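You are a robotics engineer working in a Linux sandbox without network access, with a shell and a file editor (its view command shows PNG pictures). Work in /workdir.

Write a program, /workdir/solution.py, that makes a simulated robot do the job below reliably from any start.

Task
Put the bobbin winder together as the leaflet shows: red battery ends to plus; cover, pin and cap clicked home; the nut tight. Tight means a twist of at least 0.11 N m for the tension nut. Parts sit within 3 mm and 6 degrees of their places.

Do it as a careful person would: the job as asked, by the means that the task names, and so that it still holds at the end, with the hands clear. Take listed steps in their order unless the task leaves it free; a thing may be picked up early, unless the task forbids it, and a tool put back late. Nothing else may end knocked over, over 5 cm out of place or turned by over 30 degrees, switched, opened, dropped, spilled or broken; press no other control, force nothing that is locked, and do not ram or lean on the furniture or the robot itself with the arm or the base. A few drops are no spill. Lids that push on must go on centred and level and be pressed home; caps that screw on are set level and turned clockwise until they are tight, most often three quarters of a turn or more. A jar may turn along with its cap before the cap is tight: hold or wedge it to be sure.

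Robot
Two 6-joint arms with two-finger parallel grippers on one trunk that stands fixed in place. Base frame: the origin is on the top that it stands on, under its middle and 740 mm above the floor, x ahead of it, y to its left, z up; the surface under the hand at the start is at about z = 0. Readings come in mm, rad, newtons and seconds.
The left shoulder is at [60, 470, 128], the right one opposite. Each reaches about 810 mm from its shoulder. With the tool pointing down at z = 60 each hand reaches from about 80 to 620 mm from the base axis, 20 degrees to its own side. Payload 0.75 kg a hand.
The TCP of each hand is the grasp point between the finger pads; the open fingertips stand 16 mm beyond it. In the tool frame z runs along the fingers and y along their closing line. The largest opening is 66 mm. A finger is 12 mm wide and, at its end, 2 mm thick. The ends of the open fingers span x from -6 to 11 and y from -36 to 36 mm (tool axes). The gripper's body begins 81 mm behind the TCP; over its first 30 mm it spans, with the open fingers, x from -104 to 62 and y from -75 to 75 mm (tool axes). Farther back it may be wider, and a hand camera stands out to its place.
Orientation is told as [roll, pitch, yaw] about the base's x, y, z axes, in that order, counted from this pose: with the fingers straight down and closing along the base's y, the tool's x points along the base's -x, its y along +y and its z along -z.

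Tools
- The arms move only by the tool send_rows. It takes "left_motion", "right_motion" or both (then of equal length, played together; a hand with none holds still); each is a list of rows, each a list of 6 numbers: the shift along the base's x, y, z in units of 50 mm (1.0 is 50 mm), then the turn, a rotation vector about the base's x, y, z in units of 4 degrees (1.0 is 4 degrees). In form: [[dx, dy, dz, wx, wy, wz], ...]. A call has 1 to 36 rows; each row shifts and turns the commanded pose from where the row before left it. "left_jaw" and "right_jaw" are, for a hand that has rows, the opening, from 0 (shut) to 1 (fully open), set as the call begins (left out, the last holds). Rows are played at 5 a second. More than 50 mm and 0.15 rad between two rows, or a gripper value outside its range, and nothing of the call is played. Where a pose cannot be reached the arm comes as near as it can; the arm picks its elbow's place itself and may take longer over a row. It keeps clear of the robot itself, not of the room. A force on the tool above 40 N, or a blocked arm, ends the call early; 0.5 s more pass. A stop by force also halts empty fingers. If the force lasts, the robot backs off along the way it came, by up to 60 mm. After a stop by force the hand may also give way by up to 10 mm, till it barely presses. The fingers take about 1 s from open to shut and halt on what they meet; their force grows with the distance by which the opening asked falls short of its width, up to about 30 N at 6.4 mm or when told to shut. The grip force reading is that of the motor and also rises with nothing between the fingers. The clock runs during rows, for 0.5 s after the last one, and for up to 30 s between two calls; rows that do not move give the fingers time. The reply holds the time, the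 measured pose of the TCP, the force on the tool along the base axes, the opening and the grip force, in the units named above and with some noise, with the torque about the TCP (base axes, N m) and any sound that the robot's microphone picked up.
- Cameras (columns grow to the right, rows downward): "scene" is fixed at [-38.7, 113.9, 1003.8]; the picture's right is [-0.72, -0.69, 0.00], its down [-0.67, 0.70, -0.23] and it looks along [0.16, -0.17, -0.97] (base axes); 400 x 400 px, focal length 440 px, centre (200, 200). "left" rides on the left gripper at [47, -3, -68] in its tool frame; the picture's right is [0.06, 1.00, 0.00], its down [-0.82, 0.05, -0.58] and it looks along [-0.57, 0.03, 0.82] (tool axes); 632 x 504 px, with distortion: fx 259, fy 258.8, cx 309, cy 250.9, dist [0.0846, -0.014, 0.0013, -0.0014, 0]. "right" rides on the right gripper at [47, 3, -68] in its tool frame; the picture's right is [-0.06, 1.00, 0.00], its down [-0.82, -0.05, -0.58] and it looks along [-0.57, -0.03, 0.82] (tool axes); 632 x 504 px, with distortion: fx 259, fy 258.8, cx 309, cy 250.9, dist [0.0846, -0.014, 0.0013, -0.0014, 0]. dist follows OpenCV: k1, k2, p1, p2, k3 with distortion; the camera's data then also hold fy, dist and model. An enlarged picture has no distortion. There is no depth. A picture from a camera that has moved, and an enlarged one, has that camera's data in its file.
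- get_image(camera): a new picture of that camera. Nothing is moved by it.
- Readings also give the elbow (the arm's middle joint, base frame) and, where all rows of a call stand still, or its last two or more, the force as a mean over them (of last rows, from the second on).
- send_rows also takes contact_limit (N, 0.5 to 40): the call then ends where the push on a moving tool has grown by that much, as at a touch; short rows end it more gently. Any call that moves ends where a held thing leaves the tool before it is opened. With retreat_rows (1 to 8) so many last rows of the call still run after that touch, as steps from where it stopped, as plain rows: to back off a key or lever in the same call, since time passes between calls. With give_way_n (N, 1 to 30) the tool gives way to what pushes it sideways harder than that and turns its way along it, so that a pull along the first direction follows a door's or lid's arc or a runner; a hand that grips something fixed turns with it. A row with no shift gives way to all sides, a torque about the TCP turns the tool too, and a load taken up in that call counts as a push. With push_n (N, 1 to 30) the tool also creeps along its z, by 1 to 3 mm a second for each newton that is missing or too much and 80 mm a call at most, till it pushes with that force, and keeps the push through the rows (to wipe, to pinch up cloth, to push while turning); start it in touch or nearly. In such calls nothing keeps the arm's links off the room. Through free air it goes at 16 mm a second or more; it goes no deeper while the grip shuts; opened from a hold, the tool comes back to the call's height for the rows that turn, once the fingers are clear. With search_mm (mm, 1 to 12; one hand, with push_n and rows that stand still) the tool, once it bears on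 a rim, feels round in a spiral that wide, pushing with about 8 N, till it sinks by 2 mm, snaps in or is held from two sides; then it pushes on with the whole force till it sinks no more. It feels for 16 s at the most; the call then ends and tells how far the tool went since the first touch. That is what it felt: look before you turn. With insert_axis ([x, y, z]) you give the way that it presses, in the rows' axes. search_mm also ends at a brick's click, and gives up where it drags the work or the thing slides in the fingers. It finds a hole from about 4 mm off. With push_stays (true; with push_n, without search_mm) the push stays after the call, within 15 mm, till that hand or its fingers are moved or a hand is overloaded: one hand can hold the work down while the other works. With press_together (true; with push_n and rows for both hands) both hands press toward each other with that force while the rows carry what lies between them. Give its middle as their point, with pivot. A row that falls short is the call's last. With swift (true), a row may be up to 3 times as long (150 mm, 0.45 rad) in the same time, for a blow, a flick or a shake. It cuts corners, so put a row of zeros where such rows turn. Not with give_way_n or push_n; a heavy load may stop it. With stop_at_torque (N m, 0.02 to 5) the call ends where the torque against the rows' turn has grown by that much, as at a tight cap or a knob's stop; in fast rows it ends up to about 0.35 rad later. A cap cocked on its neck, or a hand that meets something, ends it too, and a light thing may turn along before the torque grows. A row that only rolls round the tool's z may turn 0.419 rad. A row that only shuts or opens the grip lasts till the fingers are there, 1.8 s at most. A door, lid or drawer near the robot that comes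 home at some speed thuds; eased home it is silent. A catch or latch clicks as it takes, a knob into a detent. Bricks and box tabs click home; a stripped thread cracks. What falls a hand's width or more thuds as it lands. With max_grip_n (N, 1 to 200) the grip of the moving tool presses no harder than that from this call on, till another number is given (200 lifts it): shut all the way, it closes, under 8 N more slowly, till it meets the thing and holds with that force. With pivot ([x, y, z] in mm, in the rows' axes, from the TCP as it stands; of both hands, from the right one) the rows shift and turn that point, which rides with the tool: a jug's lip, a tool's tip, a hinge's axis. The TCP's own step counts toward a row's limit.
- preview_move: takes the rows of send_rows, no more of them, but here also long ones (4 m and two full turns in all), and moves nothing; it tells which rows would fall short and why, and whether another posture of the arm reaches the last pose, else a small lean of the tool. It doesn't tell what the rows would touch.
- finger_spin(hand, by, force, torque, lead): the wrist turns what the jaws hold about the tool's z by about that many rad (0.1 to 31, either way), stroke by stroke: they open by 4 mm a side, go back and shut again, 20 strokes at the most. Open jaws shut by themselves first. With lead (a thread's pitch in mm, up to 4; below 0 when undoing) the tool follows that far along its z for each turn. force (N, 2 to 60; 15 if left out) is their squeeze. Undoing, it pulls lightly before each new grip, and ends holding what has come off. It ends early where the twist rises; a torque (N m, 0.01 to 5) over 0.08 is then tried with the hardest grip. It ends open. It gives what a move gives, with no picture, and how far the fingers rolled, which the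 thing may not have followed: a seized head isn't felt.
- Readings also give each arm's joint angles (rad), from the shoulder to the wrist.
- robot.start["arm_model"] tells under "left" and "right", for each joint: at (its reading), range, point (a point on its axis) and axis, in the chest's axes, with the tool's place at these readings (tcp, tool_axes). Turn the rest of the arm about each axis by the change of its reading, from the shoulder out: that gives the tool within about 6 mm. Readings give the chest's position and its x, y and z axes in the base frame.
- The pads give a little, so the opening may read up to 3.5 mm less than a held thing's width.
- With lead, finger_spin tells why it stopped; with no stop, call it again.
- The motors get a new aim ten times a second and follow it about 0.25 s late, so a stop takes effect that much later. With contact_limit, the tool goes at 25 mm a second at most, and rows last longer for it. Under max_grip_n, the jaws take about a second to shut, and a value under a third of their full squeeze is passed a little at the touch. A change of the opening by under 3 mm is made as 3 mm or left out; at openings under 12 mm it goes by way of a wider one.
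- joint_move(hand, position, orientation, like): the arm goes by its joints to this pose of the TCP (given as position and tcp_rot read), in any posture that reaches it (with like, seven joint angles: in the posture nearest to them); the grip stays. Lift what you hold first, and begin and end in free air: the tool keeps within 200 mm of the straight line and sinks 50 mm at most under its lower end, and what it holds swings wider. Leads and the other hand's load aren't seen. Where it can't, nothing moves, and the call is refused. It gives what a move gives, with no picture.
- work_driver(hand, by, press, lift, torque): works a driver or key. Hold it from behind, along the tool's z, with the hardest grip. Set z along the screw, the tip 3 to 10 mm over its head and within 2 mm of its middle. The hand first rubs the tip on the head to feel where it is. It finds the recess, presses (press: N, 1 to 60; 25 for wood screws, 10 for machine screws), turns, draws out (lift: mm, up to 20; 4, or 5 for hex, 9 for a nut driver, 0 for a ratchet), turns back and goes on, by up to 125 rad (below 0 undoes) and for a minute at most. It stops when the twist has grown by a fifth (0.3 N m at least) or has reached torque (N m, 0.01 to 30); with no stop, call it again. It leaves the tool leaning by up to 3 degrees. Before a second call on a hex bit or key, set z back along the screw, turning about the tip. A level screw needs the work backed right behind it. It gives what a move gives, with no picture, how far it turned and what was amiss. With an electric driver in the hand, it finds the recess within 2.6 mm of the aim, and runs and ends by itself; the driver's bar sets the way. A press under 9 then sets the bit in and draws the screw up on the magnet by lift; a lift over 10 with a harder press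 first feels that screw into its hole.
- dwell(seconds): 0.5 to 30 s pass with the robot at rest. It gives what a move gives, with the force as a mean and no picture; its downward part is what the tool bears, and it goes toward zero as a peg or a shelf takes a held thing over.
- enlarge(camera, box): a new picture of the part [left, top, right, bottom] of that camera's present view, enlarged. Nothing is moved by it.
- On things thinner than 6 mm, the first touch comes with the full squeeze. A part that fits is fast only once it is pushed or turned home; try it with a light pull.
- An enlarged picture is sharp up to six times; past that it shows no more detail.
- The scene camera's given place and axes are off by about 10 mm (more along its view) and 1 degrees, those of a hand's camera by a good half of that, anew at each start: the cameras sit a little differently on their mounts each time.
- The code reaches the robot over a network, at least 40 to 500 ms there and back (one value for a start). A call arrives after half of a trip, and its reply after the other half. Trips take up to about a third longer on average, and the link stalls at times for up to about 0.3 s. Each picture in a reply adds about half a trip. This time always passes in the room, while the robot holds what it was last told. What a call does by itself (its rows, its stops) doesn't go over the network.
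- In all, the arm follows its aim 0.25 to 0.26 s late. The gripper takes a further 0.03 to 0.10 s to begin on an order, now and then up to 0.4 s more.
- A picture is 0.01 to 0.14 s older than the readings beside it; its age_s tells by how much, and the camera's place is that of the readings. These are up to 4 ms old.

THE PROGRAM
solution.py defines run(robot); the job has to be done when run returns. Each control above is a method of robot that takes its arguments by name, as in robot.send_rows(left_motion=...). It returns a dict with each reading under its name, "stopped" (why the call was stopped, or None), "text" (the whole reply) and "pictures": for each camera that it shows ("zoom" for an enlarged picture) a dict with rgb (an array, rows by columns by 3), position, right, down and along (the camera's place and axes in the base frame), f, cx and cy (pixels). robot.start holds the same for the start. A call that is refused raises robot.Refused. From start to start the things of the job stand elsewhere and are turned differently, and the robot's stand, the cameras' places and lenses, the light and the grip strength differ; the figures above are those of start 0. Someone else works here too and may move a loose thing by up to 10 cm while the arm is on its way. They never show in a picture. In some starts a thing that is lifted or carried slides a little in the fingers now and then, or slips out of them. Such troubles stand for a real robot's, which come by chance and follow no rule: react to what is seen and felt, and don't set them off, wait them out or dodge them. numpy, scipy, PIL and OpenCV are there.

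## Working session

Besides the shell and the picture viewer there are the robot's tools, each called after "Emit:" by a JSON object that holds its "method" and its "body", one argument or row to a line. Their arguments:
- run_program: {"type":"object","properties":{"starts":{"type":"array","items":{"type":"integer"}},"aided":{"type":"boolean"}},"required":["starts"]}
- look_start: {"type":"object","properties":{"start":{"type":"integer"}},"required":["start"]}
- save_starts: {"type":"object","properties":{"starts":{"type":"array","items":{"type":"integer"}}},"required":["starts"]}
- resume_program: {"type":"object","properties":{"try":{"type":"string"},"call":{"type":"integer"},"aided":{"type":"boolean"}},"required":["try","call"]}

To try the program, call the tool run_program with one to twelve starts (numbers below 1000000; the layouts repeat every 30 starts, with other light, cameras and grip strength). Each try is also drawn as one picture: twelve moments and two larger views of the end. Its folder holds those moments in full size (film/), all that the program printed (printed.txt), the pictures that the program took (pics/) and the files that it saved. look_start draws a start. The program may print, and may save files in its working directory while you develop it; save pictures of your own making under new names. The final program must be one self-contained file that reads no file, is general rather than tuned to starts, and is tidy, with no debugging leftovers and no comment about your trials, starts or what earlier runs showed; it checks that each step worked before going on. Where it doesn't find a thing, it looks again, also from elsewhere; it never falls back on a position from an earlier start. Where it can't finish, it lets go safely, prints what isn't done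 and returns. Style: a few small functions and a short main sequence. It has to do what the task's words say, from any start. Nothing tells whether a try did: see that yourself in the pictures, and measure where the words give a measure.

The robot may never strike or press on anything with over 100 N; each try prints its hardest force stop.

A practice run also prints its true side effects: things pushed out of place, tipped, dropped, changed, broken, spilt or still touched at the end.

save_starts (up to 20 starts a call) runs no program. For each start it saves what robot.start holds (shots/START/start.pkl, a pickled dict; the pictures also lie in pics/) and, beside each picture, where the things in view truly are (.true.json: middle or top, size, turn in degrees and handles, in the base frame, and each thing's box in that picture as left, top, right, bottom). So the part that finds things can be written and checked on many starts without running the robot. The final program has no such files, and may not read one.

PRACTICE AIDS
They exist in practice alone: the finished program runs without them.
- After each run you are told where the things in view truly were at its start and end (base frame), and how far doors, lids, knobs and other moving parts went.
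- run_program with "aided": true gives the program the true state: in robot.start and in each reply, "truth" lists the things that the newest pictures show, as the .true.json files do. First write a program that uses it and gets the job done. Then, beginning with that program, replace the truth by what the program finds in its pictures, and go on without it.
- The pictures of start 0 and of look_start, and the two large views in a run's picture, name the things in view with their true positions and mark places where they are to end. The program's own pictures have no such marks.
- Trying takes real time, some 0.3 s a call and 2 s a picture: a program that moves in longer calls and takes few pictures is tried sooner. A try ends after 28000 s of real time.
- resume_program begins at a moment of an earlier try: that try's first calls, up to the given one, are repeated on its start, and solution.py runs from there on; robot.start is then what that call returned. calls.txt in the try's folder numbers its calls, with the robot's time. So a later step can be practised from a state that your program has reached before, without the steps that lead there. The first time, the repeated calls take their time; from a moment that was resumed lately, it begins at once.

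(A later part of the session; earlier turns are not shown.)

Emit:
{"method": "run_program", "body": {
  "starts": [17],
  "aided": true
}}

```text
start 17: the program crashed; ended at 61 s after 27 calls; force stops 0; side effects: none; picture: runs/018_start17/film.png
truly, at the start (base frame, mm): bobbin winder body middle [267.0, 165.0, 42.0], turned -125.0 degrees; battery middle [240.0, -54.0, 15.0], turned 132.0 degrees; battery middle [185.0, -54.0, 15.0], turned 132.0 degrees; spool rest middle [366.0, -107.0, 19.0], turned -89.0 degrees; piecing thread spool middle [556.0, -239.0, 28.0], turned -170.0 degrees; tension disc middle [300.0, -43.0, 18.0], turned -89.0 degrees; tension disc middle [301.0, -93.0, 18.0], turned -89.0 degrees; large bobbin middle [302.0, -243.0, 20.0], turned -89.0 degrees; battery cover middle [212.0, -194.0, 18.0], turned -89.0 degrees; spool pin middle [367.0, -242.0, 57.0], turned -89.0 degrees; spool cap middle [411.0, -331.0, 8.0], turned 53.0 degrees; tension nut middle [259.0, -149.0, 16.0], turned -168.0 degrees; grey parts tray middle [276.0, -143.0, 13.0], turned -89.0 degrees; bobbin winder leaflet middle [582.0, 24.0, 133.0], turned -91.0 degrees
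truly, at the end (base frame, mm): bobbin winder body middle [267.0, 165.0, 42.0], turned -125.0 degrees; battery middle [240.0, -54.0, 15.0], turned 132.0 degrees; battery middle [185.0, -54.0, 15.0], turned 132.0 degrees; spool rest middle [366.0, -107.0, 19.0], turned -89.0 degrees; piecing thread spool middle [556.0, -239.0, 28.0], turned -170.0 degrees; tension disc middle [300.0, -43.0, 18.0], turned -89.0 degrees; tension disc middle [301.0, -93.0, 18.0], turned -89.0 degrees; tension spring middle [242.0, -110.0, 15.0], turned -174.0 degrees; large bobbin middle [302.0, -243.0, 20.0], turned -89.0 degrees; battery cover middle [212.0, -194.0, 18.0], turned -89.0 degrees; spool pin middle [367.0, -242.0, 57.0], turned -89.0 degrees; spool cap middle [411.0, -331.0, 8.0], turned 53.0 degrees; tension nut middle [259.0, -149.0, 16.0], turned -168.0 degrees; grey parts tray middle [276.0, -143.0, 13.0], turned -89.0 degrees; bobbin winder leaflet middle [582.0, 24.0, 133.0], turned -91.0 degrees
  [001] calibrate_camera r  q=1.00 at [-3.6  0.7  9.9] tilt 0.3 d=[ 1.4 -0.3 -2.1 -0.  -0.3  0.1] 3.7s
[ 50.17   2.51 -78.43]
  [002] calibrate_camera l  q=0.99 at [-3.9  1.5 -0.4] tilt 0.4 d=[ 0.1  0.5  1.6 -0.1 -0.4  0.3] 3.1s
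[ 50.23  -4.01 -69.27]
  [003] sight r tray q=0.85 at [ 263.  -151.2    0.5] tilt 4.6 d=[ 0.  0. -0. -0.  0.  0.] 0.4s
  [004] sight r tray q=0.93 at [ 274.6 -142.7   -0.2] tilt 0.8 d=[ 0. -0.  0.  0.  0.  0.] 0.5s
  [005] sight r tray q=0.88 at [ 293.7 -151.     0.2] tilt 0.6 d=[-0.1  0.   0.   0.  -0.   0. ] 0.3s
  [006] sight r tray q=0.87 at [ 292.1 -152.     0.1] tilt 0.3 d=[-0.  0. -0. -0. -0. -0.] 0.3s
  [007] sight r tray q=0.83 at [ 291.9 -152.3   -0.1] tilt 0.2 d=[-0.1 -0.   0.  -0.  -0.1 -0. ] 0.3s
  [008] sight r tray q=0.92 at [ 291.9 -152.5   -0.4] tilt 0.2 d=[-0.1 -0.   0.1 -0.  -0.  -0. ] 0.3s
  [009] sight l tray q=0.25 at [ 263.  -170.1    1.6] tilt 1.7 d=[ 0.2  0.   0.1  0.  -0.1  0.1] 0.3s
  [010] sight l tray q=0.88 at [ 266.5 -150.7    2.6] tilt 5.3 d=[-0.  0.  0. -0.  0. -0.] 0.6s
[ 0.03 -0.01 -0.09 -4.01 -2.4  -3.27] [0.78 0.14 0.01] [-0.4  -0.56 -0.03]
[-0.19  1.11  0.17  5.3  -1.38  6.99] [-0.07 -0.01  0.04] [-0.03  0.    0.07]
[-12444.82  18261.96] -36.00191098856503 [ 292.14 -151.87] -91.25681483152707
Traceback (most recent call last):
  File "solution.py", line 837, in run
    travel(bench, arm, at(30), 0); measure_body(bench, arm, (-60, -40, DECK)); spot = bench.body.pose @ shift(-60, -40, DECK)
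    ~~~~~~^^^^^^^^^^^^^^^^^^^^^^^
  File "solution.py", line 629, in travel
    raise Setback(f"out of the {arm.name} arm's reach")
<run_path>.Setback: out of the left arm's reach
```

```bash
cd /workdir; ls; ls src tools; wc -l src/*
```

```text
__pycache__
dev
pics
runs
shots
solution.py
src
start0
tools
view
src:
10_geometry.py
20_things.py
30_vision.py
40_arm.py
50_bench.py
60_look.py
dev_common.py
dev_t1.py

tools:
build.sh
mont.py
tab.py
  126 src/10_geometry.py
   89 src/20_things.py
  149 src/30_vision.py
  169 src/40_arm.py
  105 src/50_bench.py
  130 src/60_look.py
   64 src/dev_common.py
   20 src/dev_t1.py
  852 total
```

```bash
cd /workdir; cat src/10_geometry.py src/20_things.py src/30_vision.py
```

```text
"""Puts the bobbin winder together.

The left arm does the fitting; the right arm passes it the parts that lie out of its reach.
Things are found and measured by fitting the outlines of convex models to the hand cameras'
pictures. Lengths are in mm and angles in rad, and poses are 4 x 4 matrices in the base frame.
"""
import itertools
from functools import cached_property, lru_cache

import cv2
import numpy as np
from numpy.linalg import inv, norm
from scipy.optimize import least_squares
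from scipy.spatial import ConvexHull
from scipy.spatial.transform import Rotation

DEG = np.pi / 180


class Setback(Exception):
    """A step did not work out."""


# ---------------------------------------------------------------- geometry

def shift(x=0, y=0, z=0):
    pose = np.eye(4)
    pose[:3, 3] = x, y, z
    return pose


def turn(x=0, y=0, z=0):
    pose = np.eye(4)
    pose[:3, :3] = cv2.Rodrigues(np.array([x, y, z], float))[0]
    return pose


def twist(six):
    """The pose made of a shift and a rotation vector."""
    return shift(*six[:3]) @ turn(*six[3:])


def change(start, end):
    """The shift and the rotation vector that lead from one pose to another."""
    spin = Rotation.from_matrix(end[:3, :3] @ start[:3, :3].T).as_rotvec()
    return np.r_[end[:3, 3] - start[:3, 3], spin]


def apply(pose, points):
    return np.asarray(points) @ pose[:3, :3].T + pose[:3, 3]


def yaw_of(pose):
    return np.arctan2(pose[1, 0], pose[0, 0])


def unit(vectors):
    return vectors / (norm(vectors, axis=-1, keepdims=True) + 1e-12)


def grid(*axes):
    return np.stack(np.meshgrid(*axes, indexing="ij"), -1).reshape(-1, len(axes))


def span(reach, step):
    return np.arange(-(reach // step), reach // step + 1) * step


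class Piece:
    """A convex piece of one colour; with no colour it only hides things and stands in the way."""

    def __init__(self, colour, corners):
        self.colour, self.corners = colour, np.array(corners, float)
        hull = ConvexHull(self.corners)
        self.planes, self.triangles = hull.equations, hull.simplices
        self.walls = np.unique(hull.equations.round(6), axis=0)
        self.middle = self.corners.mean(0)
        self.radius = norm(self.corners - self.middle, axis=1).max()
        face, k = np.nonzero(hull.neighbors > np.arange(len(hull.simplices))[:, None])
        self.edge_faces = np.c_[face, hull.neighbors[face, k]]
        self.edge_ends = np.c_[hull.simplices[face, (k + 1) % 3], hull.simplices[face, (k + 2) % 3]]

    def moved(self, pose):
        return Piece(self.colour, apply(pose, self.corners))

    def gap(self, points):
        return (points @ self.walls[:, :3].T + self.walls[:, 3]).max(1)

    def hit(self, eye, points):
        """Where the rays from eye (0) to points (1) enter the piece; infinite where they miss."""
        entry, rays = np.full(len(points), np.inf), points - eye
        near = norm(np.cross(rays, self.middle - eye), axis=1) < self.radius * norm(rays, axis=1)
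        if near.any():
            slope = rays[near] @ self.walls[:, :3].T + 1e-12
            cross = -(self.walls[:, :3] @ eye + self.walls[:, 3]) / slope
            first = np.where(slope < 0, cross, 0).max(1)
            entry[near] = np.where(first < np.where(slope > 0, cross, np.inf).min(1), first, np.inf)
        return entry

    @cached_property
    def cloud(self):
        """Points spread over the surface."""
        step, points = np.clip(self.radius / 18, 2, 9), []
        for a, b, c in self.corners[self.triangles]:
            n = int(max(norm(a - b), norm(b - c), norm(c - a)) / step * 1.5) + 2
            u = grid(*[np.linspace(0, 1, n)] * 2)
            points.append(a + u[u.sum(1) < 1.001] @ np.array([b - a, c - a]))
        points = np.vstack(points)
        return points[np.unique(np.round(points / step), axis=0, return_index=True)[1]]


def lathe(colour, profile, x=0, y=0):
    """A round piece with a profile of (radius, height) points."""
    around = np.arange(32) * np.pi / 16
    return Piece(colour, [(x + r * np.cos(a), y + r * np.sin(a), z) for r, z in profile for a in around])


def drum(colour, radius, bottom, top, x=0, y=0, bevel=0):
    profile = [(radius - bevel, bottom), (radius, bottom + bevel), (radius, top - bevel), (radius - bevel, top)]
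    return lathe(colour, sorted(set(profile)), x, y)


def box(colour, middle, size, bevel=0):
    rounding = unit(grid(*[(0, 1)] * 3)[1:])
    return Piece(colour, [np.add(middle, side * (np.divide(size, 2) - bevel + bevel * way))
                          for side in grid(*[(-1, 1)] * 3) for way in rounding])


# ---------------------------------------------------------------- the things and their places

DECK, TRAY_FLOOR = 36, 8
SOCKET, STUD, SPINDLE = (-80, 10), (-5, -34), (75, -34)
DOWN = turn(y=np.pi)


def bore(radius, z, colour="black"):
    return drum(colour, radius, z, z + 0.02)


def body_model():
    model = [box("white", (0, 0, DECK / 2), (240, 140, DECK), 4),
             drum("teal", 11, DECK, 50, *SOCKET), drum("teal", 10, DECK, 46, *STUD), drum("teal", 9, DECK, 46, *SPINDLE),
             lathe("metal", [(3, 46), (3, 82.5), (2, 84)], *STUD), lathe("metal", [(3, 46), (3, 60.5), (2, 62)], *SPINDLE)]
    model += [box("black", (40 + x, 36 + y, DECK + 3.5), (5.8, 2.9, 7)) for x in (-47, -8.8, 8.8, 47) for y in (-9.15, 9.15)]
    model += [box("metal", (40 + x, 36, DECK + 6), (4, 14, 12)) for x in (-55.8, 0, 55.8)]
    for x in (0, -55.8):
        model += [box("black", (x + 54.6, 16.1, DECK), (8.1, 3.5, 0.1)),
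                  box("black", (x + 80.7, 13.8, DECK), (7.8, 2.7, 0.1)), box("black", (x + 80.7, 13.8, DECK), (2.7, 7.8, 0.1))]
    return model


def tray_model():
    model = [box(None, (0, 0, 3.95), (279, 259, 7.9)), drum("wood", 10.5, TRAY_FLOOR, 25, 100, 90)]
    for side in (-1, 1):
        model += [box("wood", (0, side * 128, 10), (280, 4, 4)), box("wood", (0, side * 130, 4), (280, 0.1, 8)),
                  box("wood", (side * 138, 0, 10), (4, 260, 4)), box("wood", (side * 140, 0, 4), (0.1, 260, 8))]
        model += [box("wood", (-90, y + side * 9, 9.5), (30, 4.8, 3)) for y in (-35, -90)]
    model += [drum("wood", 2.5, TRAY_FLOOR, 14, x, 25) for x in (0, 50)]
    model += [drum(None, 8, TRAY_FLOOR, 14, x, y) for x, y in ((-100, 90), (-35, 90), (-100, 25), (-50, 25), (100, 25))]
    return model + [drum(None, 3, 14, 22, x, y) for x, y in ((-100, 90), (-35, 90), (-100, 25), (-50, 25), (100, 25))]


def leaflet_model():
    sheet = [(x, y + back, z) for x in (-210, 210) for y, z in ((-96, 0), (94, 263)) for back in (0, 2)]
    return [Piece("white", sheet), Piece(None, [(x, y, z) for x in (-190, 190) for y, z in ((-85, 0), (94, 0), (94, 245))])]


class Thing:
    """Something on the table. Its frame has the origin in the middle of its underside."""

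    def __init__(self, name, model, width=0, bite=0, depth=0, squeeze=12, symmetry="round"):
        self.name, self.model, self.symmetry = name, model, symmetry
        self.width, self.squeeze = width, squeeze
        self.bite, self.depth = bite, depth
        self.corners = np.vstack([piece.corners for piece in model])
        self.height = self.corners[:, 2].max()
        self.pose = None
        self.seat = None

    @cached_property
    def cloud(self):
        return np.vstack([piece.cloud for piece in self.model])


def make_things():
    """A part is gripped across its width at the height bite, the fingertips going depth beyond that."""
    along_x = shift(z=7) @ turn(y=np.pi / 2)
    battery = [drum("black", 7, -25, 8).moved(along_x), drum("red", 7, 8, 24).moved(along_x)]
    disc = [lathe("metal", [(10.5, 0), (12.5, 2), (10.5, 4)]), bore(4, 4, "metal")]
    spool = [drum("white", 19, 0, 2.3), drum("red", 17.8, 2.3, 53.7), drum("white", 19, 53.7, 56), bore(5.2, 56)]
    things = [
        Thing("body", body_model(), symmetry=None), Thing("tray", tray_model(), symmetry=None),
        Thing("leaflet", leaflet_model(), symmetry=None),
        Thing("first battery", battery, 14, 7, 3.5, 15, "roll"), Thing("second battery", battery, 14, 7, 3.5, 15, "roll"),
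        Thing("cover", [box("teal", (0, 0, 9.5), (123, 28.6, 19), 0.5)], 28.6, 13, 7, 15, "half"),
        Thing("pin", [drum("metal", 3.7, 0, 98, bevel=1)], 7.4, 80, 10, 25),
        Thing("rest", [drum("yellow", 23, 0, 7, bevel=0.8), bore(5.3, 7, "metal")], 46, 3.5, 2.5),
        Thing("spool", spool, 37, 46, 10),
        Thing("cap", [drum("teal", 20, 0, 4, bevel=0.6), drum("teal", 8.7, 4, 16, bevel=0.6), bore(4.1, 16)], 17.4, 11, 5, 20),
        Thing("first disc", disc, 25, 2, 2), Thing("second disc", disc, 25, 2, 2),
        Thing("spring", [drum("metal", 5.8, 0, 14)], 11.6, 8, 5, 8),
        Thing("nut", [drum("black", 13.3, 5, 15, bevel=0.5), drum(None, 7, 0, 5), bore(3.9, 15, "metal")], 26.6, 10, 4, 15),
        Thing("bobbin", [drum("blue", 12.6, 0, 1), drum(None, 6, 1, 10), drum("blue", 12.6, 10, 11), bore(3.8, 11)], 25.2, 5.5, 5)]
    return {thing.name: thing for thing in things}


TRAY_PLACES = {"first battery": (-90, -35, 8), "second battery": (-90, -90, 8), "cover": (50, -65, 8),
               "pin": (100, 90, 8), "rest": (-35, 90, 15), "cap": (-100, 90, 15), "first disc": (-100, 25, 16),
               "second disc": (-50, 25, 16), "spring": (0, 25, 8), "nut": (50, 25, 8), "bobbin": (100, 25, 14)}

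# In the leaflet's order: the part's place on the body, and how far above it the part first meets its seat.
SEATS = {"first battery": ((12, 36, DECK), 12), "second battery": ((68, 36, DECK), 12), "cover": ((40, 36, DECK), 14),
         "pin": ((*SOCKET, DECK), 14), "rest": ((*SOCKET, 50), 84), "spool": ((*SOCKET, 57), 77), "cap": ((*SOCKET, 118), 16),
         "first disc": ((*STUD, 46), 38), "second disc": ((*STUD, 50), 34), "spring": ((*STUD, 54), 30),
         "nut": ((*STUD, 68), 16), "bobbin": ((*SPINDLE, 46), 16)}


# ---------------------------------------------------------------- fitting models to pictures

# Weights on log red, green and blue that tell a colour from what lies behind it; metal may be lighter or darker.
TINTS = {"teal": (-1, 0.5, 0.5), "yellow": (0.5, 0.5, -1), "red": (1, -0.5, -0.5), "blue": (-1, 0, 1),
         "wood": (1, 0, -1), "black": (-0.2, -0.2, -0.2), "white": (0.6, 0, 0), "metal": (0, 0, 0)}


class View:
    """A picture with its lens; eye is the camera's pose, and screens are the (model, pose) that may hide things."""

    def __init__(self, picture):
        self.rgb = cv2.GaussianBlur(np.asarray(picture["rgb"], np.float32), (0, 0), 0.6)
        self.size = np.array(self.rgb.shape[1::-1])
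        self.focal = np.array([picture["f"], picture.get("fy", picture["f"])])
        self.centre = np.array([picture["cx"], picture["cy"]]) - 0.5
        self.distortion = picture.get("dist", [0] * 5)
        self.eye, self.screens = np.eye(4), []

    def project(self, points):
        local = (points - self.eye[:3, 3]) @ self.eye[:3, :3]
        x, y = np.moveaxis(np.clip(local[..., :2] / np.maximum(local[..., 2:], 1e-3), -1.6, 1.6), -1, 0)
        k1, k2, p1, p2, k3 = self.distortion
        r = x * x + y * y
        radial = 1 + r * (k1 + r * (k2 + r * k3))
        bent = [x * radial + 2 * p1 * x * y + p2 * (r + 2 * x * x), y * radial + 2 * p2 * x * y + p1 * (r + 2 * y * y)]
        return np.stack(bent, -1) * self.focal + self.centre

    def inside(self, pixels):
        return ((pixels > 3) & (pixels < self.size - 4)).all(-1)

    def sample(self, pixels):
        return cv2.remap(self.rgb, pixels.astype(np.float32), None, cv2.INTER_LINEAR, borderMode=cv2.BORDER_REPLICATE)

    def scale(self, point):
        """Pixels to the mm at that point."""
        return self.focal[0] / norm(point - self.eye[:3, 3])

    def shows(self, points):
        shown = self.inside(self.project(points))
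        for model, pose in self.screens:
            back = inv(pose)
            eye, local = apply(back, self.eye[:3, 3]), apply(back, points)
            for piece in model:
                shown &= piece.hit(eye, local) > 1 - 0.7 / norm(local - eye, axis=1)
        return shown


def silhouette(piece, eye, step):
    """Points along the outline of a piece, step rad apart as seen from eye, with their outward normals."""
    facing = piece.planes[:, :3] @ eye + piece.planes[:, 3] > 0
    rim = facing[piece.edge_faces[:, 0]] != facing[piece.edge_faces[:, 1]]
    if not rim.any():
        return np.zeros((0, 3)), np.zeros((0, 3))
    a, b = piece.corners[piece.edge_ends[rim].T]
    normals = np.cross(unit(a - eye), unit(b - eye))
    along = np.r_[0, np.cumsum(norm(normals, axis=1))]
    normals = unit(normals) * np.sign(((a - piece.middle) * normals).sum(1))[:, None]
    count = int(np.clip(along[-1] / step, 10, 300))
    at = (np.arange(count) + 0.5) / count * along[-1]
    k = np.searchsorted(along, at) - 1
    return a[k] + (b - a)[k] * ((at - along[k]) / np.diff(along)[k])[:, None], normals[k]


def outline(view, model, pose, step=4):
    """Rows of point, normal (both in the model's frame) and tint along those outlines that the model leaves open."""
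    eye, rows = apply(inv(pose), view.eye[:3, 3]), []
    for index, piece in enumerate(model):
        if piece.colour:
            points, normals = silhouette(piece, eye, step / view.focal[0])
            rows.append(np.c_[points, normals, np.tile([*TINTS[piece.colour], index], (len(points), 1))])
    rows = np.vstack(rows)
    beside, shown = rows[:, :3] + 0.3 * rows[:, 3:6], np.ones(len(rows), bool)
    colours = np.array([piece.colour for piece in model])[rows[:, 9].astype(int)]
    for index, piece in enumerate(model):
        limit = np.where(colours == piece.colour, 1e9, 1 - 0.5 / norm(beside - eye, axis=1))
        shown &= (piece.hit(eye, beside) > limit) | (rows[:, 9] == index)
    return rows[shown, :9]


def across(view, rows, pose):
    """The outline's pixels and the outward directions there."""
    points, normals = apply(pose, rows[:, :3]), rows[:, 3:6] @ pose[:3, :3].T
    pixels = view.project(points)
    tangent = view.project(points + 0.05 * unit(np.cross(normals, points - view.eye[:3, 3]))) - pixels
    out = unit(tangent[:, ::-1] * (-1, 1))
    return pixels, out * np.sign(((view.project(points + 0.05 * normals) - pixels) * out).sum(1))[:, None]


def contrast(inner, outer, tints):
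    """How well pairs of colours fit the inside and the outside of an outline."""
    step = np.log((inner + 12) / (outer + 12))
    return np.where(tints.any(-1), (step * tints).sum(-1), 0.6 * np.abs(step.mean(-1)))


def find_edges(view, model, pose, reach):
    """For points of the outline: the best edge within reach pixels, its direction and its weight."""
    rows = outline(view, model, pose)
    rows = rows[view.shows(apply(pose, rows[:, :3] + 0.3 * rows[:, 3:6]))]
    if not len(rows):
        return None
    pixels, out = across(view, rows, pose)
    offsets = span(reach + 2, 0.5)
    colours = view.sample(pixels[:, None] + out[:, None] * offsets[:, None])
    slope, offsets = norm(colours[:, :-4] - colours[:, 4:], axis=2), offsets[3:-3]
    score = np.minimum(contrast(colours[:, 1:-5], colours[:, 5:-1], rows[:, None, 6:]), 0.25)
    score *= (slope[:, 1:-1] >= slope[:, :-2]) & (slope[:, 1:-1] > slope[:, 2:])
    score *= np.exp(-0.5 * (offsets / reach) ** 2)
    k, best = np.arange(len(rows)), score.argmax(1)
    a, b, c = (slope[k, best + i] for i in range(3))
    found = offsets[best] + np.clip(0.25 * (a - c) / np.minimum(a - 2 * b + c, -1e-6), -0.5, 0.5)
    return rows[:, :3], pixels + out * found[:, None], out, np.clip((score[k, best] - 0.02) / 0.08, 0, 1)


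def fit(views, model, guess, doubt, reaches=(10, 6, 4, 2, 2)):
    """Pulls the model onto the edges; doubt is how far guess may be off along and about the model's axes.

    Returns the pose, the share of the outline that lies on edges, and the fit's information matrix.
    """
    move, prior = np.zeros(6), np.diag(np.array(doubt, float) ** -2)
    for reach in reaches:
        found = [(view, *edges) for view in views if (edges := find_edges(view, model, guess @ twist(move), reach))]
        if sum(len(edges[1]) for edges in found) < 8:
            return guess, 0, prior

        def misses(six):
            pose = guess @ twist(six)
            return np.concatenate([((view.project(apply(pose, points)) - pixels) * out).sum(1)
                                   for view, points, pixels, out, _ in found])

        weights = np.concatenate([edges[4] for edges in found])
        for tight in 0.5 * 0.6 ** np.arange(4):
            miss = misses(move)
            slopes = np.stack([(misses(move + d) - miss) / 1e-4 for d in np.eye(6) * 1e-4], 1)
            trust = weights / (1 + (miss / (reach * tight + 0.4)) ** 2) ** 2
            information = slopes.T @ (slopes * trust[:, None]) + prior
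            move = move - np.linalg.solve(information, slopes.T @ (trust * miss) + prior @ move)
    return guess @ twist(move), (weights * (np.abs(misses(move)) < 1.2)).mean(), information


def sweep(view, model, pose, shifts, gap, count=60):
    """Scores the model's outline, with colours taken gap mm to either side, at each shift from pose."""
    rows = outline(view, model, pose, max(2, min(12, 2 * view.scale(pose[:3, 3]))))
    rows = rows[np.linspace(0, len(rows) - 1, min(count, len(rows))).astype(int)]
    points, out = apply(pose, rows[:, :3]), across(view, rows, pose)[1] * max(1.2, gap * view.scale(pose[:3, 3]))
    pixels = view.project(points + shifts[:, None])
    score = contrast(view.sample(pixels - out), view.sample(pixels + out), rows[:, 6:])
    return (np.clip(score, -0.2, 0.25) * view.inside(pixels)).mean(1)
```

```bash
cd /workdir; cat src/40_arm.py src/50_bench.py
```

```text
# ---------------------------------------------------------------- the arms

UPPER_ARM, FOREARM, HAND = np.array([59.55, 0, 300]), 300, 199.8
PAD_X, TIP_Z, OPEN = 2.5, 16, 66
# Joint friction: how far the command leads a sliding joint, and a lead under which it only creeps.
LAG, CREEP = np.array([1, 0, 7, 3, 5, 2]) / 1000, np.array([2.4, 0, 5, 4, 5, 4]) / 1000


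def finger_model(width, colour="black", slack=0):
    tip = [(-2.6 - slack, 0.1 - slack, TIP_Z + slack), (7.6 + slack, 0.1 - slack, TIP_Z + slack),
           (-2.6 - slack, 1.6 + slack, TIP_Z + slack), (7.6 + slack, 1.6 + slack, TIP_Z + slack)]
    neck = [(-10.3 - slack, 2 - slack, -10), (12 + slack, 2 - slack, -10), (-8, 15.1 + slack, -10), (11.7 + slack, 15.1 + slack, -10)]
    root = [(-30, 3, -81), (25, 3, -81), (-25, 48, -81), (25, 48, -81)]
    return [Piece(shade, [(x, side * (width / 2 + y), z) for x, y, z in corners])
            for side in (-1, 1) for shade, corners in ((colour, tip + neck), (None, neck + root))]


@lru_cache(None)
def hand_model(width):
    return finger_model(width, None, 0.5) + [box(None, (-21, 0, -115), (166, 150, 68)), box(None, (0, 0, -195), (90, 90, 92))]


def told_camera(picture):
    pose = shift(*picture["position"])
    pose[:3, :3] = Rotation.from_matrix(np.c_[picture["right"], picture["down"], picture["along"]]).as_matrix()
    return pose


class Arm:
    """An arm with its hand and camera. Joint angles are as read; poses are true ones, by the calibration."""

    def __init__(self, robot, name):
        self.robot, self.name, self.side = robot, name, 1 if name == "left" else -1
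        self.shoulder = np.array([60, 470 * self.side, 128])
        self.errors = np.zeros(12)
        self.held = self.grip = None
        self.opening = OPEN
        self.read(robot.start)
        self.aim, self.adrift = self.joints, True
        self.plain = View(robot.start["pictures"][name])
        self.camera = self.told_mount = inv(self.pose) @ told_camera(robot.start["pictures"][name])

    def links(self, q):
        """The poses of the elbow, the wrist and the tool."""
        elbow = shift(*self.shoulder) @ turn(z=q[0]) @ turn(y=q[1]) @ shift(*UPPER_ARM) @ turn(y=q[2])
        wrist = elbow @ shift(z=FOREARM) @ turn(z=q[3]) @ turn(y=q[4]) @ turn(z=q[5])
        return elbow, wrist, wrist @ shift(z=HAND)

    def angles(self, tool):
        x, y, z = tool[:3, 3] - HAND * tool[:3, 2] - self.shoulder
        upper, crook = norm(UPPER_ARM), np.arctan2(UPPER_ARM[0], UPPER_ARM[2])
        bend = np.arccos(np.clip((x * x + y * y + z * z - upper ** 2 - FOREARM ** 2) / (2 * upper * FOREARM), -1, 1))
        lean = np.arctan2(np.hypot(x, y), z) - np.arctan2(FOREARM * np.sin(bend), upper + FOREARM * np.cos(bend))
        w = (turn(z=np.arctan2(y, x)) @ turn(y=lean + bend)).T @ tool
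        return np.array([np.arctan2(y, x), lean - crook, bend + crook, np.arctan2(w[1, 2], w[0, 2]),
                         np.arccos(np.clip(w[2, 2], -1, 1)), np.arctan2(w[2, 1], -w[2, 0])])

    def true_pose(self, q):
        return self.links(q + self.errors[:6])[2] @ twist(self.errors[6:])

    def solve(self, pose):
        """The joint angles for a pose; None where the arm cannot or should not take it."""
        q = self.angles(pose @ inv(twist(self.errors[6:]))) - self.errors[:6]
        within = (-60 * DEG < -self.side * q[0] < 76.4 * DEG and -1.2 < q[1] < 1.18 and 0.55 < q[2] < 2.9
                  and abs(q[3]) < 2 and 0.25 < q[4] < 2.15 and abs(q[5]) < 3)
        return q if within else None

    def read(self, reply):
        self.reply = reply
        tool = shift(*reply[self.name + "_position"])
        tool[:3, :3] = Rotation.from_euler("xyz", reply[self.name + "_tcp_rot"]).as_matrix()
        self.joints = self.angles(tool @ DOWN)
        self.width = reply[self.name + "_width"]

    @property
    def pose(self):
        return self.true_pose(self.joints)

    def friction(self, q):
        """The command's offset that bears the arm's weight, and the leads that slide and creep each joint."""
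        reach = norm(self.links(q)[1][:2, 3] - self.shoulder[:2])
        band = np.eye(6)[1] * (0.0045 + 3.4e-5 * reach)
        return np.array([0, -4.7e-5 * reach, -0.006, 0, -0.001, 0]), LAG + band, CREEP + 0.6 * band

    def send(self, aims, opening=None, **options):
        """Commands these joint angles, a row each."""
        tools, rows = [self.links(q)[2] for q in [self.aim, *aims]], []
        for start, end in zip(tools, tools[1:]):
            step = change(start, end)
            count = int(max(norm(step[:3]) / 45, norm(step[3:]) / 0.14)) + 1
            rows += [(step / count / np.repeat([50, 4 * DEG], 3)).tolist()] * count
        if opening is not None:
            self.opening = opening
            options[self.name + "_jaw"] = float(np.clip(opening / OPEN, 0, 1))
        for first in range(0, len(rows), 36):
            self.read(self.robot.send_rows(**{self.name + "_motion": rows[first:first + 36]}, **options))
            if self.reply["stopped"] or "short" in self.reply["text"]:
                self.aim, self.adrift = self.joints, True
                raise Setback(f"the {self.name} arm was stopped")
        self.aim = aims[-1]

    def follow(self, path, opening=None, **options):
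        """Takes the joints along a path, the command leading each by its friction."""
        aims = []
        for before, q in zip([self.joints, *path], path):
            weight, lag, _ = self.friction(q)
            aims.append(q + weight + lag * np.clip((q - before) * len(path) / 0.004, -1, 1))
        self.send(aims + aims[-1:], opening, **options)

    def line(self, start, goal, step):
        """The joint path of a straight move, or None."""
        move = change(start, goal)
        count = int(max(norm(move[:3]) / step, norm(move[3:]) / 0.08)) + 1
        path = [self.solve(shift(*start[:3, 3] + part[:3]) @ turn(*part[3:]) @ shift(*-start[:3, 3]) @ start)
                for part in np.linspace(0, move, count + 1)[1:]]
        return None if any(q is None for q in path) else path

    def move(self, goal, step=8, opening=None, **options):
        path = self.line(self.pose, goal, step)
        if path is None:
            raise Setback(f"the {self.name} arm cannot go straight there")
        self.follow(path, opening, **options)

    def rest(self, rows=1, opening=None, **options):
        """Holds still with no push, while the jaws move."""
        self.send([self.joints + self.friction(self.joints)[0]] * rows, opening, **options)

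    def settle(self, goal, point, within=0.4):
        """Brings a point of the tool to where it is at goal, sliding joints that are far off and creeping the others."""
        target = self.solve(goal)
        for _ in range(0 if target is None else 14):
            off = change(self.pose @ shift(*point), goal @ shift(*point))
            if norm(off[:2]) < within and abs(off[2]) < 1 and norm(off[3:]) < 0.012:
                break
            miss = target - self.joints
            weight, lag, creep = self.friction(self.joints)
            lead = np.where(np.abs(miss) > 0.004, miss + lag * np.sign(miss), creep * np.clip(miss / 0.001, -1, 1))
            self.send([self.joints + weight + lead] * 6)

    def anchor(self):
        """After a stop the robot's commanded pose is not known exactly; a joint move sets it anew."""
        tool = self.links(self.aim)[2]
        try:
            self.read(self.robot.joint_move(
                hand=self.name, position=tool[:3, 3].tolist(), like=self.reply[self.name + "_joint angles"],
                orientation=Rotation.from_matrix((tool @ DOWN)[:3, :3]).as_euler("xyz").tolist()))
            self.adrift = False
        except self.robot.Refused:
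            pass

    def picture(self, points=None):
        """A view from the hand's camera, enlarged around these points if there are any."""
        if points is None:
            picture = self.robot.get_image(camera=self.name)["pictures"][self.name]
        else:
            self.plain.eye = self.pose @ self.camera
            pixels, size = self.plain.project(points), self.plain.size
            part = max((np.ptp(pixels, axis=0) / size).max(), self.plain.scale(points.mean(0)) / 6)
            half = size * np.clip(part, 1 / 6, 1) / 2
            middle = np.clip((pixels.min(0) + pixels.max(0)) / 2, half, size - half)
            corners = np.r_[middle - half, middle + half].round().astype(int).tolist()
            picture = self.robot.enlarge(camera=self.name, box=corners)["pictures"]["zoom"]
        view = View(picture)
        self.joints = view.joints = self.angles(told_camera(picture) @ inv(self.told_mount))
        view.eye = self.pose @ self.camera
        view.screens = [(hand_model(round(self.width))[:4], self.pose)]
        return view


# ---------------------------------------------------------------- what stands where, and ways around it

RIGHT_WALL = -545
FRAME = [drum(None, 50, 0, 70), drum(None, 28, 70, 600)] + [drum(None, 85, 0, 200, 60, y) for y in (-470, 470)]


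class Bench:
    """The two arms and what is known of the things."""

    def __init__(self, robot):
        self.left, self.right = Arm(robot, "left"), Arm(robot, "right")
        self.things = make_things()
        self.body, self.tray, self.leaflet = (self.things[name] for name in ("body", "tray", "leaflet"))
        self.sightings = []
        self.random = np.random.default_rng(0)

    def standing(self, *but):
        """The things whose place is known and that are in no hand."""
        return [t for t in self.things.values()
                if t.pose is not None and t not in (self.left.held, self.right.held, *but)]

    def cloud(self, *but):
        return np.vstack([piece.cloud for piece in FRAME] + [apply(t.pose, t.cloud) for t in self.standing(*but)])

    def floor(self, points):
        """The height of the flat surface under each point."""
        height = np.zeros(len(points))
        for thing, half, level in (self.tray, (140, 130), TRAY_FLOOR), (self.body, (120, 70), DECK):
            if thing.pose is not None:
                height[(np.abs(apply(inv(thing.pose), points)[:, :2]) < half).all(1)] = level
        return height

    def put(self, thing, pose):
        """Notes a thing's new pose; the fitted parts go with the body."""
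        thing.pose = pose
        for part in self.things.values():
            if part.seat is not None and thing is self.body:
                part.pose = pose @ part.seat

    def clearance(self, arm, q, cloud, opening=None):
        """The least gap between the room and the hand, with what it holds, at these joint angles."""
        tool, elbow = arm.true_pose(q), arm.links(q + arm.errors[:6])[0]
        shapes = [(hand_model(round(arm.width if opening is None else opening)), tool)]
        shapes += [(arm.held.model, tool @ arm.grip)] if arm.held else []
        back_wall = 590 if self.leaflet.pose is None else self.leaflet.pose[0, 3] + 105
        gap = min(60, 3 * (elbow[1, 3] - RIGHT_WALL - 50))
        for model, pose in shapes:
            local = apply(inv(pose), cloud[norm(cloud - pose[:3, 3], axis=1) < 260])
            for piece in model:
                corners, near = apply(pose, piece.corners), local[norm(local - piece.middle, axis=1) < piece.radius + 30]
                gap = min(gap, corners[:, 2].min(), back_wall - corners[:, 0].max(), corners[:, 1].min() - RIGHT_WALL,
                          piece.gap(near).min() if len(near) else 30)
        return gap


def raised(arm, q, height):
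    """Joint angles with the hand about so much higher."""
    lifted = arm.solve(shift(z=height) @ arm.true_pose(q))
    return q - np.eye(6)[1] * height / 450 if lifted is None else lifted


def route(bench, arm, goal):
    """A clear joint path from where the arm is to the joint angles goal."""
    cloud, start = bench.cloud(), arm.joints
    rooms = [(arm.true_pose(q)[:3, 3], min(bench.clearance(arm, q, cloud), 20) - 4) for q in (start, goal)]

    def clear(q):
        tip = arm.true_pose(q)[:3, 3]
        return bench.clearance(arm, q, cloud) > min(18, *[room + 0.15 * norm(tip - end) for end, room in rooms])

    def path_by(stops):
        path = []
        for a, b in zip([start, *stops], [*stops, goal]):
            count = int(max(np.abs((b - a) / (0.06, 0.06, 0.07, 0.1, 0.1, 0.12))) + 1)
            path += list(np.linspace(a, b, count + 1)[1:])
        return path if all(clear(q) for q in path[1::2] + path[::2]) else None

    for up, down in (0, 0), (40, 40), (90, 40), (40, 90), (90, 90), (150, 90), (90, 150), (150, 150):
        if path := path_by([raised(arm, q, height) for q, height in ((start, up), (goal, down)) if height]):
            return path
    for _ in range(200):
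        up, down = bench.random.uniform(0, 120, 2)
        heading, reach, height = bench.random.uniform((0.2, 280, 160), (1.3, 480, 300))
        over = arm.solve(shift(*arm.shoulder[:2], height) @ turn(z=-arm.side * heading) @ shift(reach)
                         @ turn(z=bench.random.uniform(-2, 2)) @ DOWN)
        if over is not None and (path := path_by([raised(arm, start, up), over, raised(arm, goal, down)])):
            return path
    raise Setback(f"no clear way for the {arm.name} arm")


def travel(bench, arm, pose, opening=None):
    goal = arm.solve(pose)
    if goal is None:
        raise Setback(f"out of the {arm.name} arm's reach")
    arm.follow(route(bench, arm, goal), opening)
    if arm.adrift:
        arm.anchor()


def park(bench, arm):
    pose = shift(330, 400 * arm.side, 210) @ turn(z=-0.3 * arm.side) @ DOWN
    if norm(arm.pose[:3, 3] - pose[:3, 3]) > 40:
        travel(bench, arm, pose)
```

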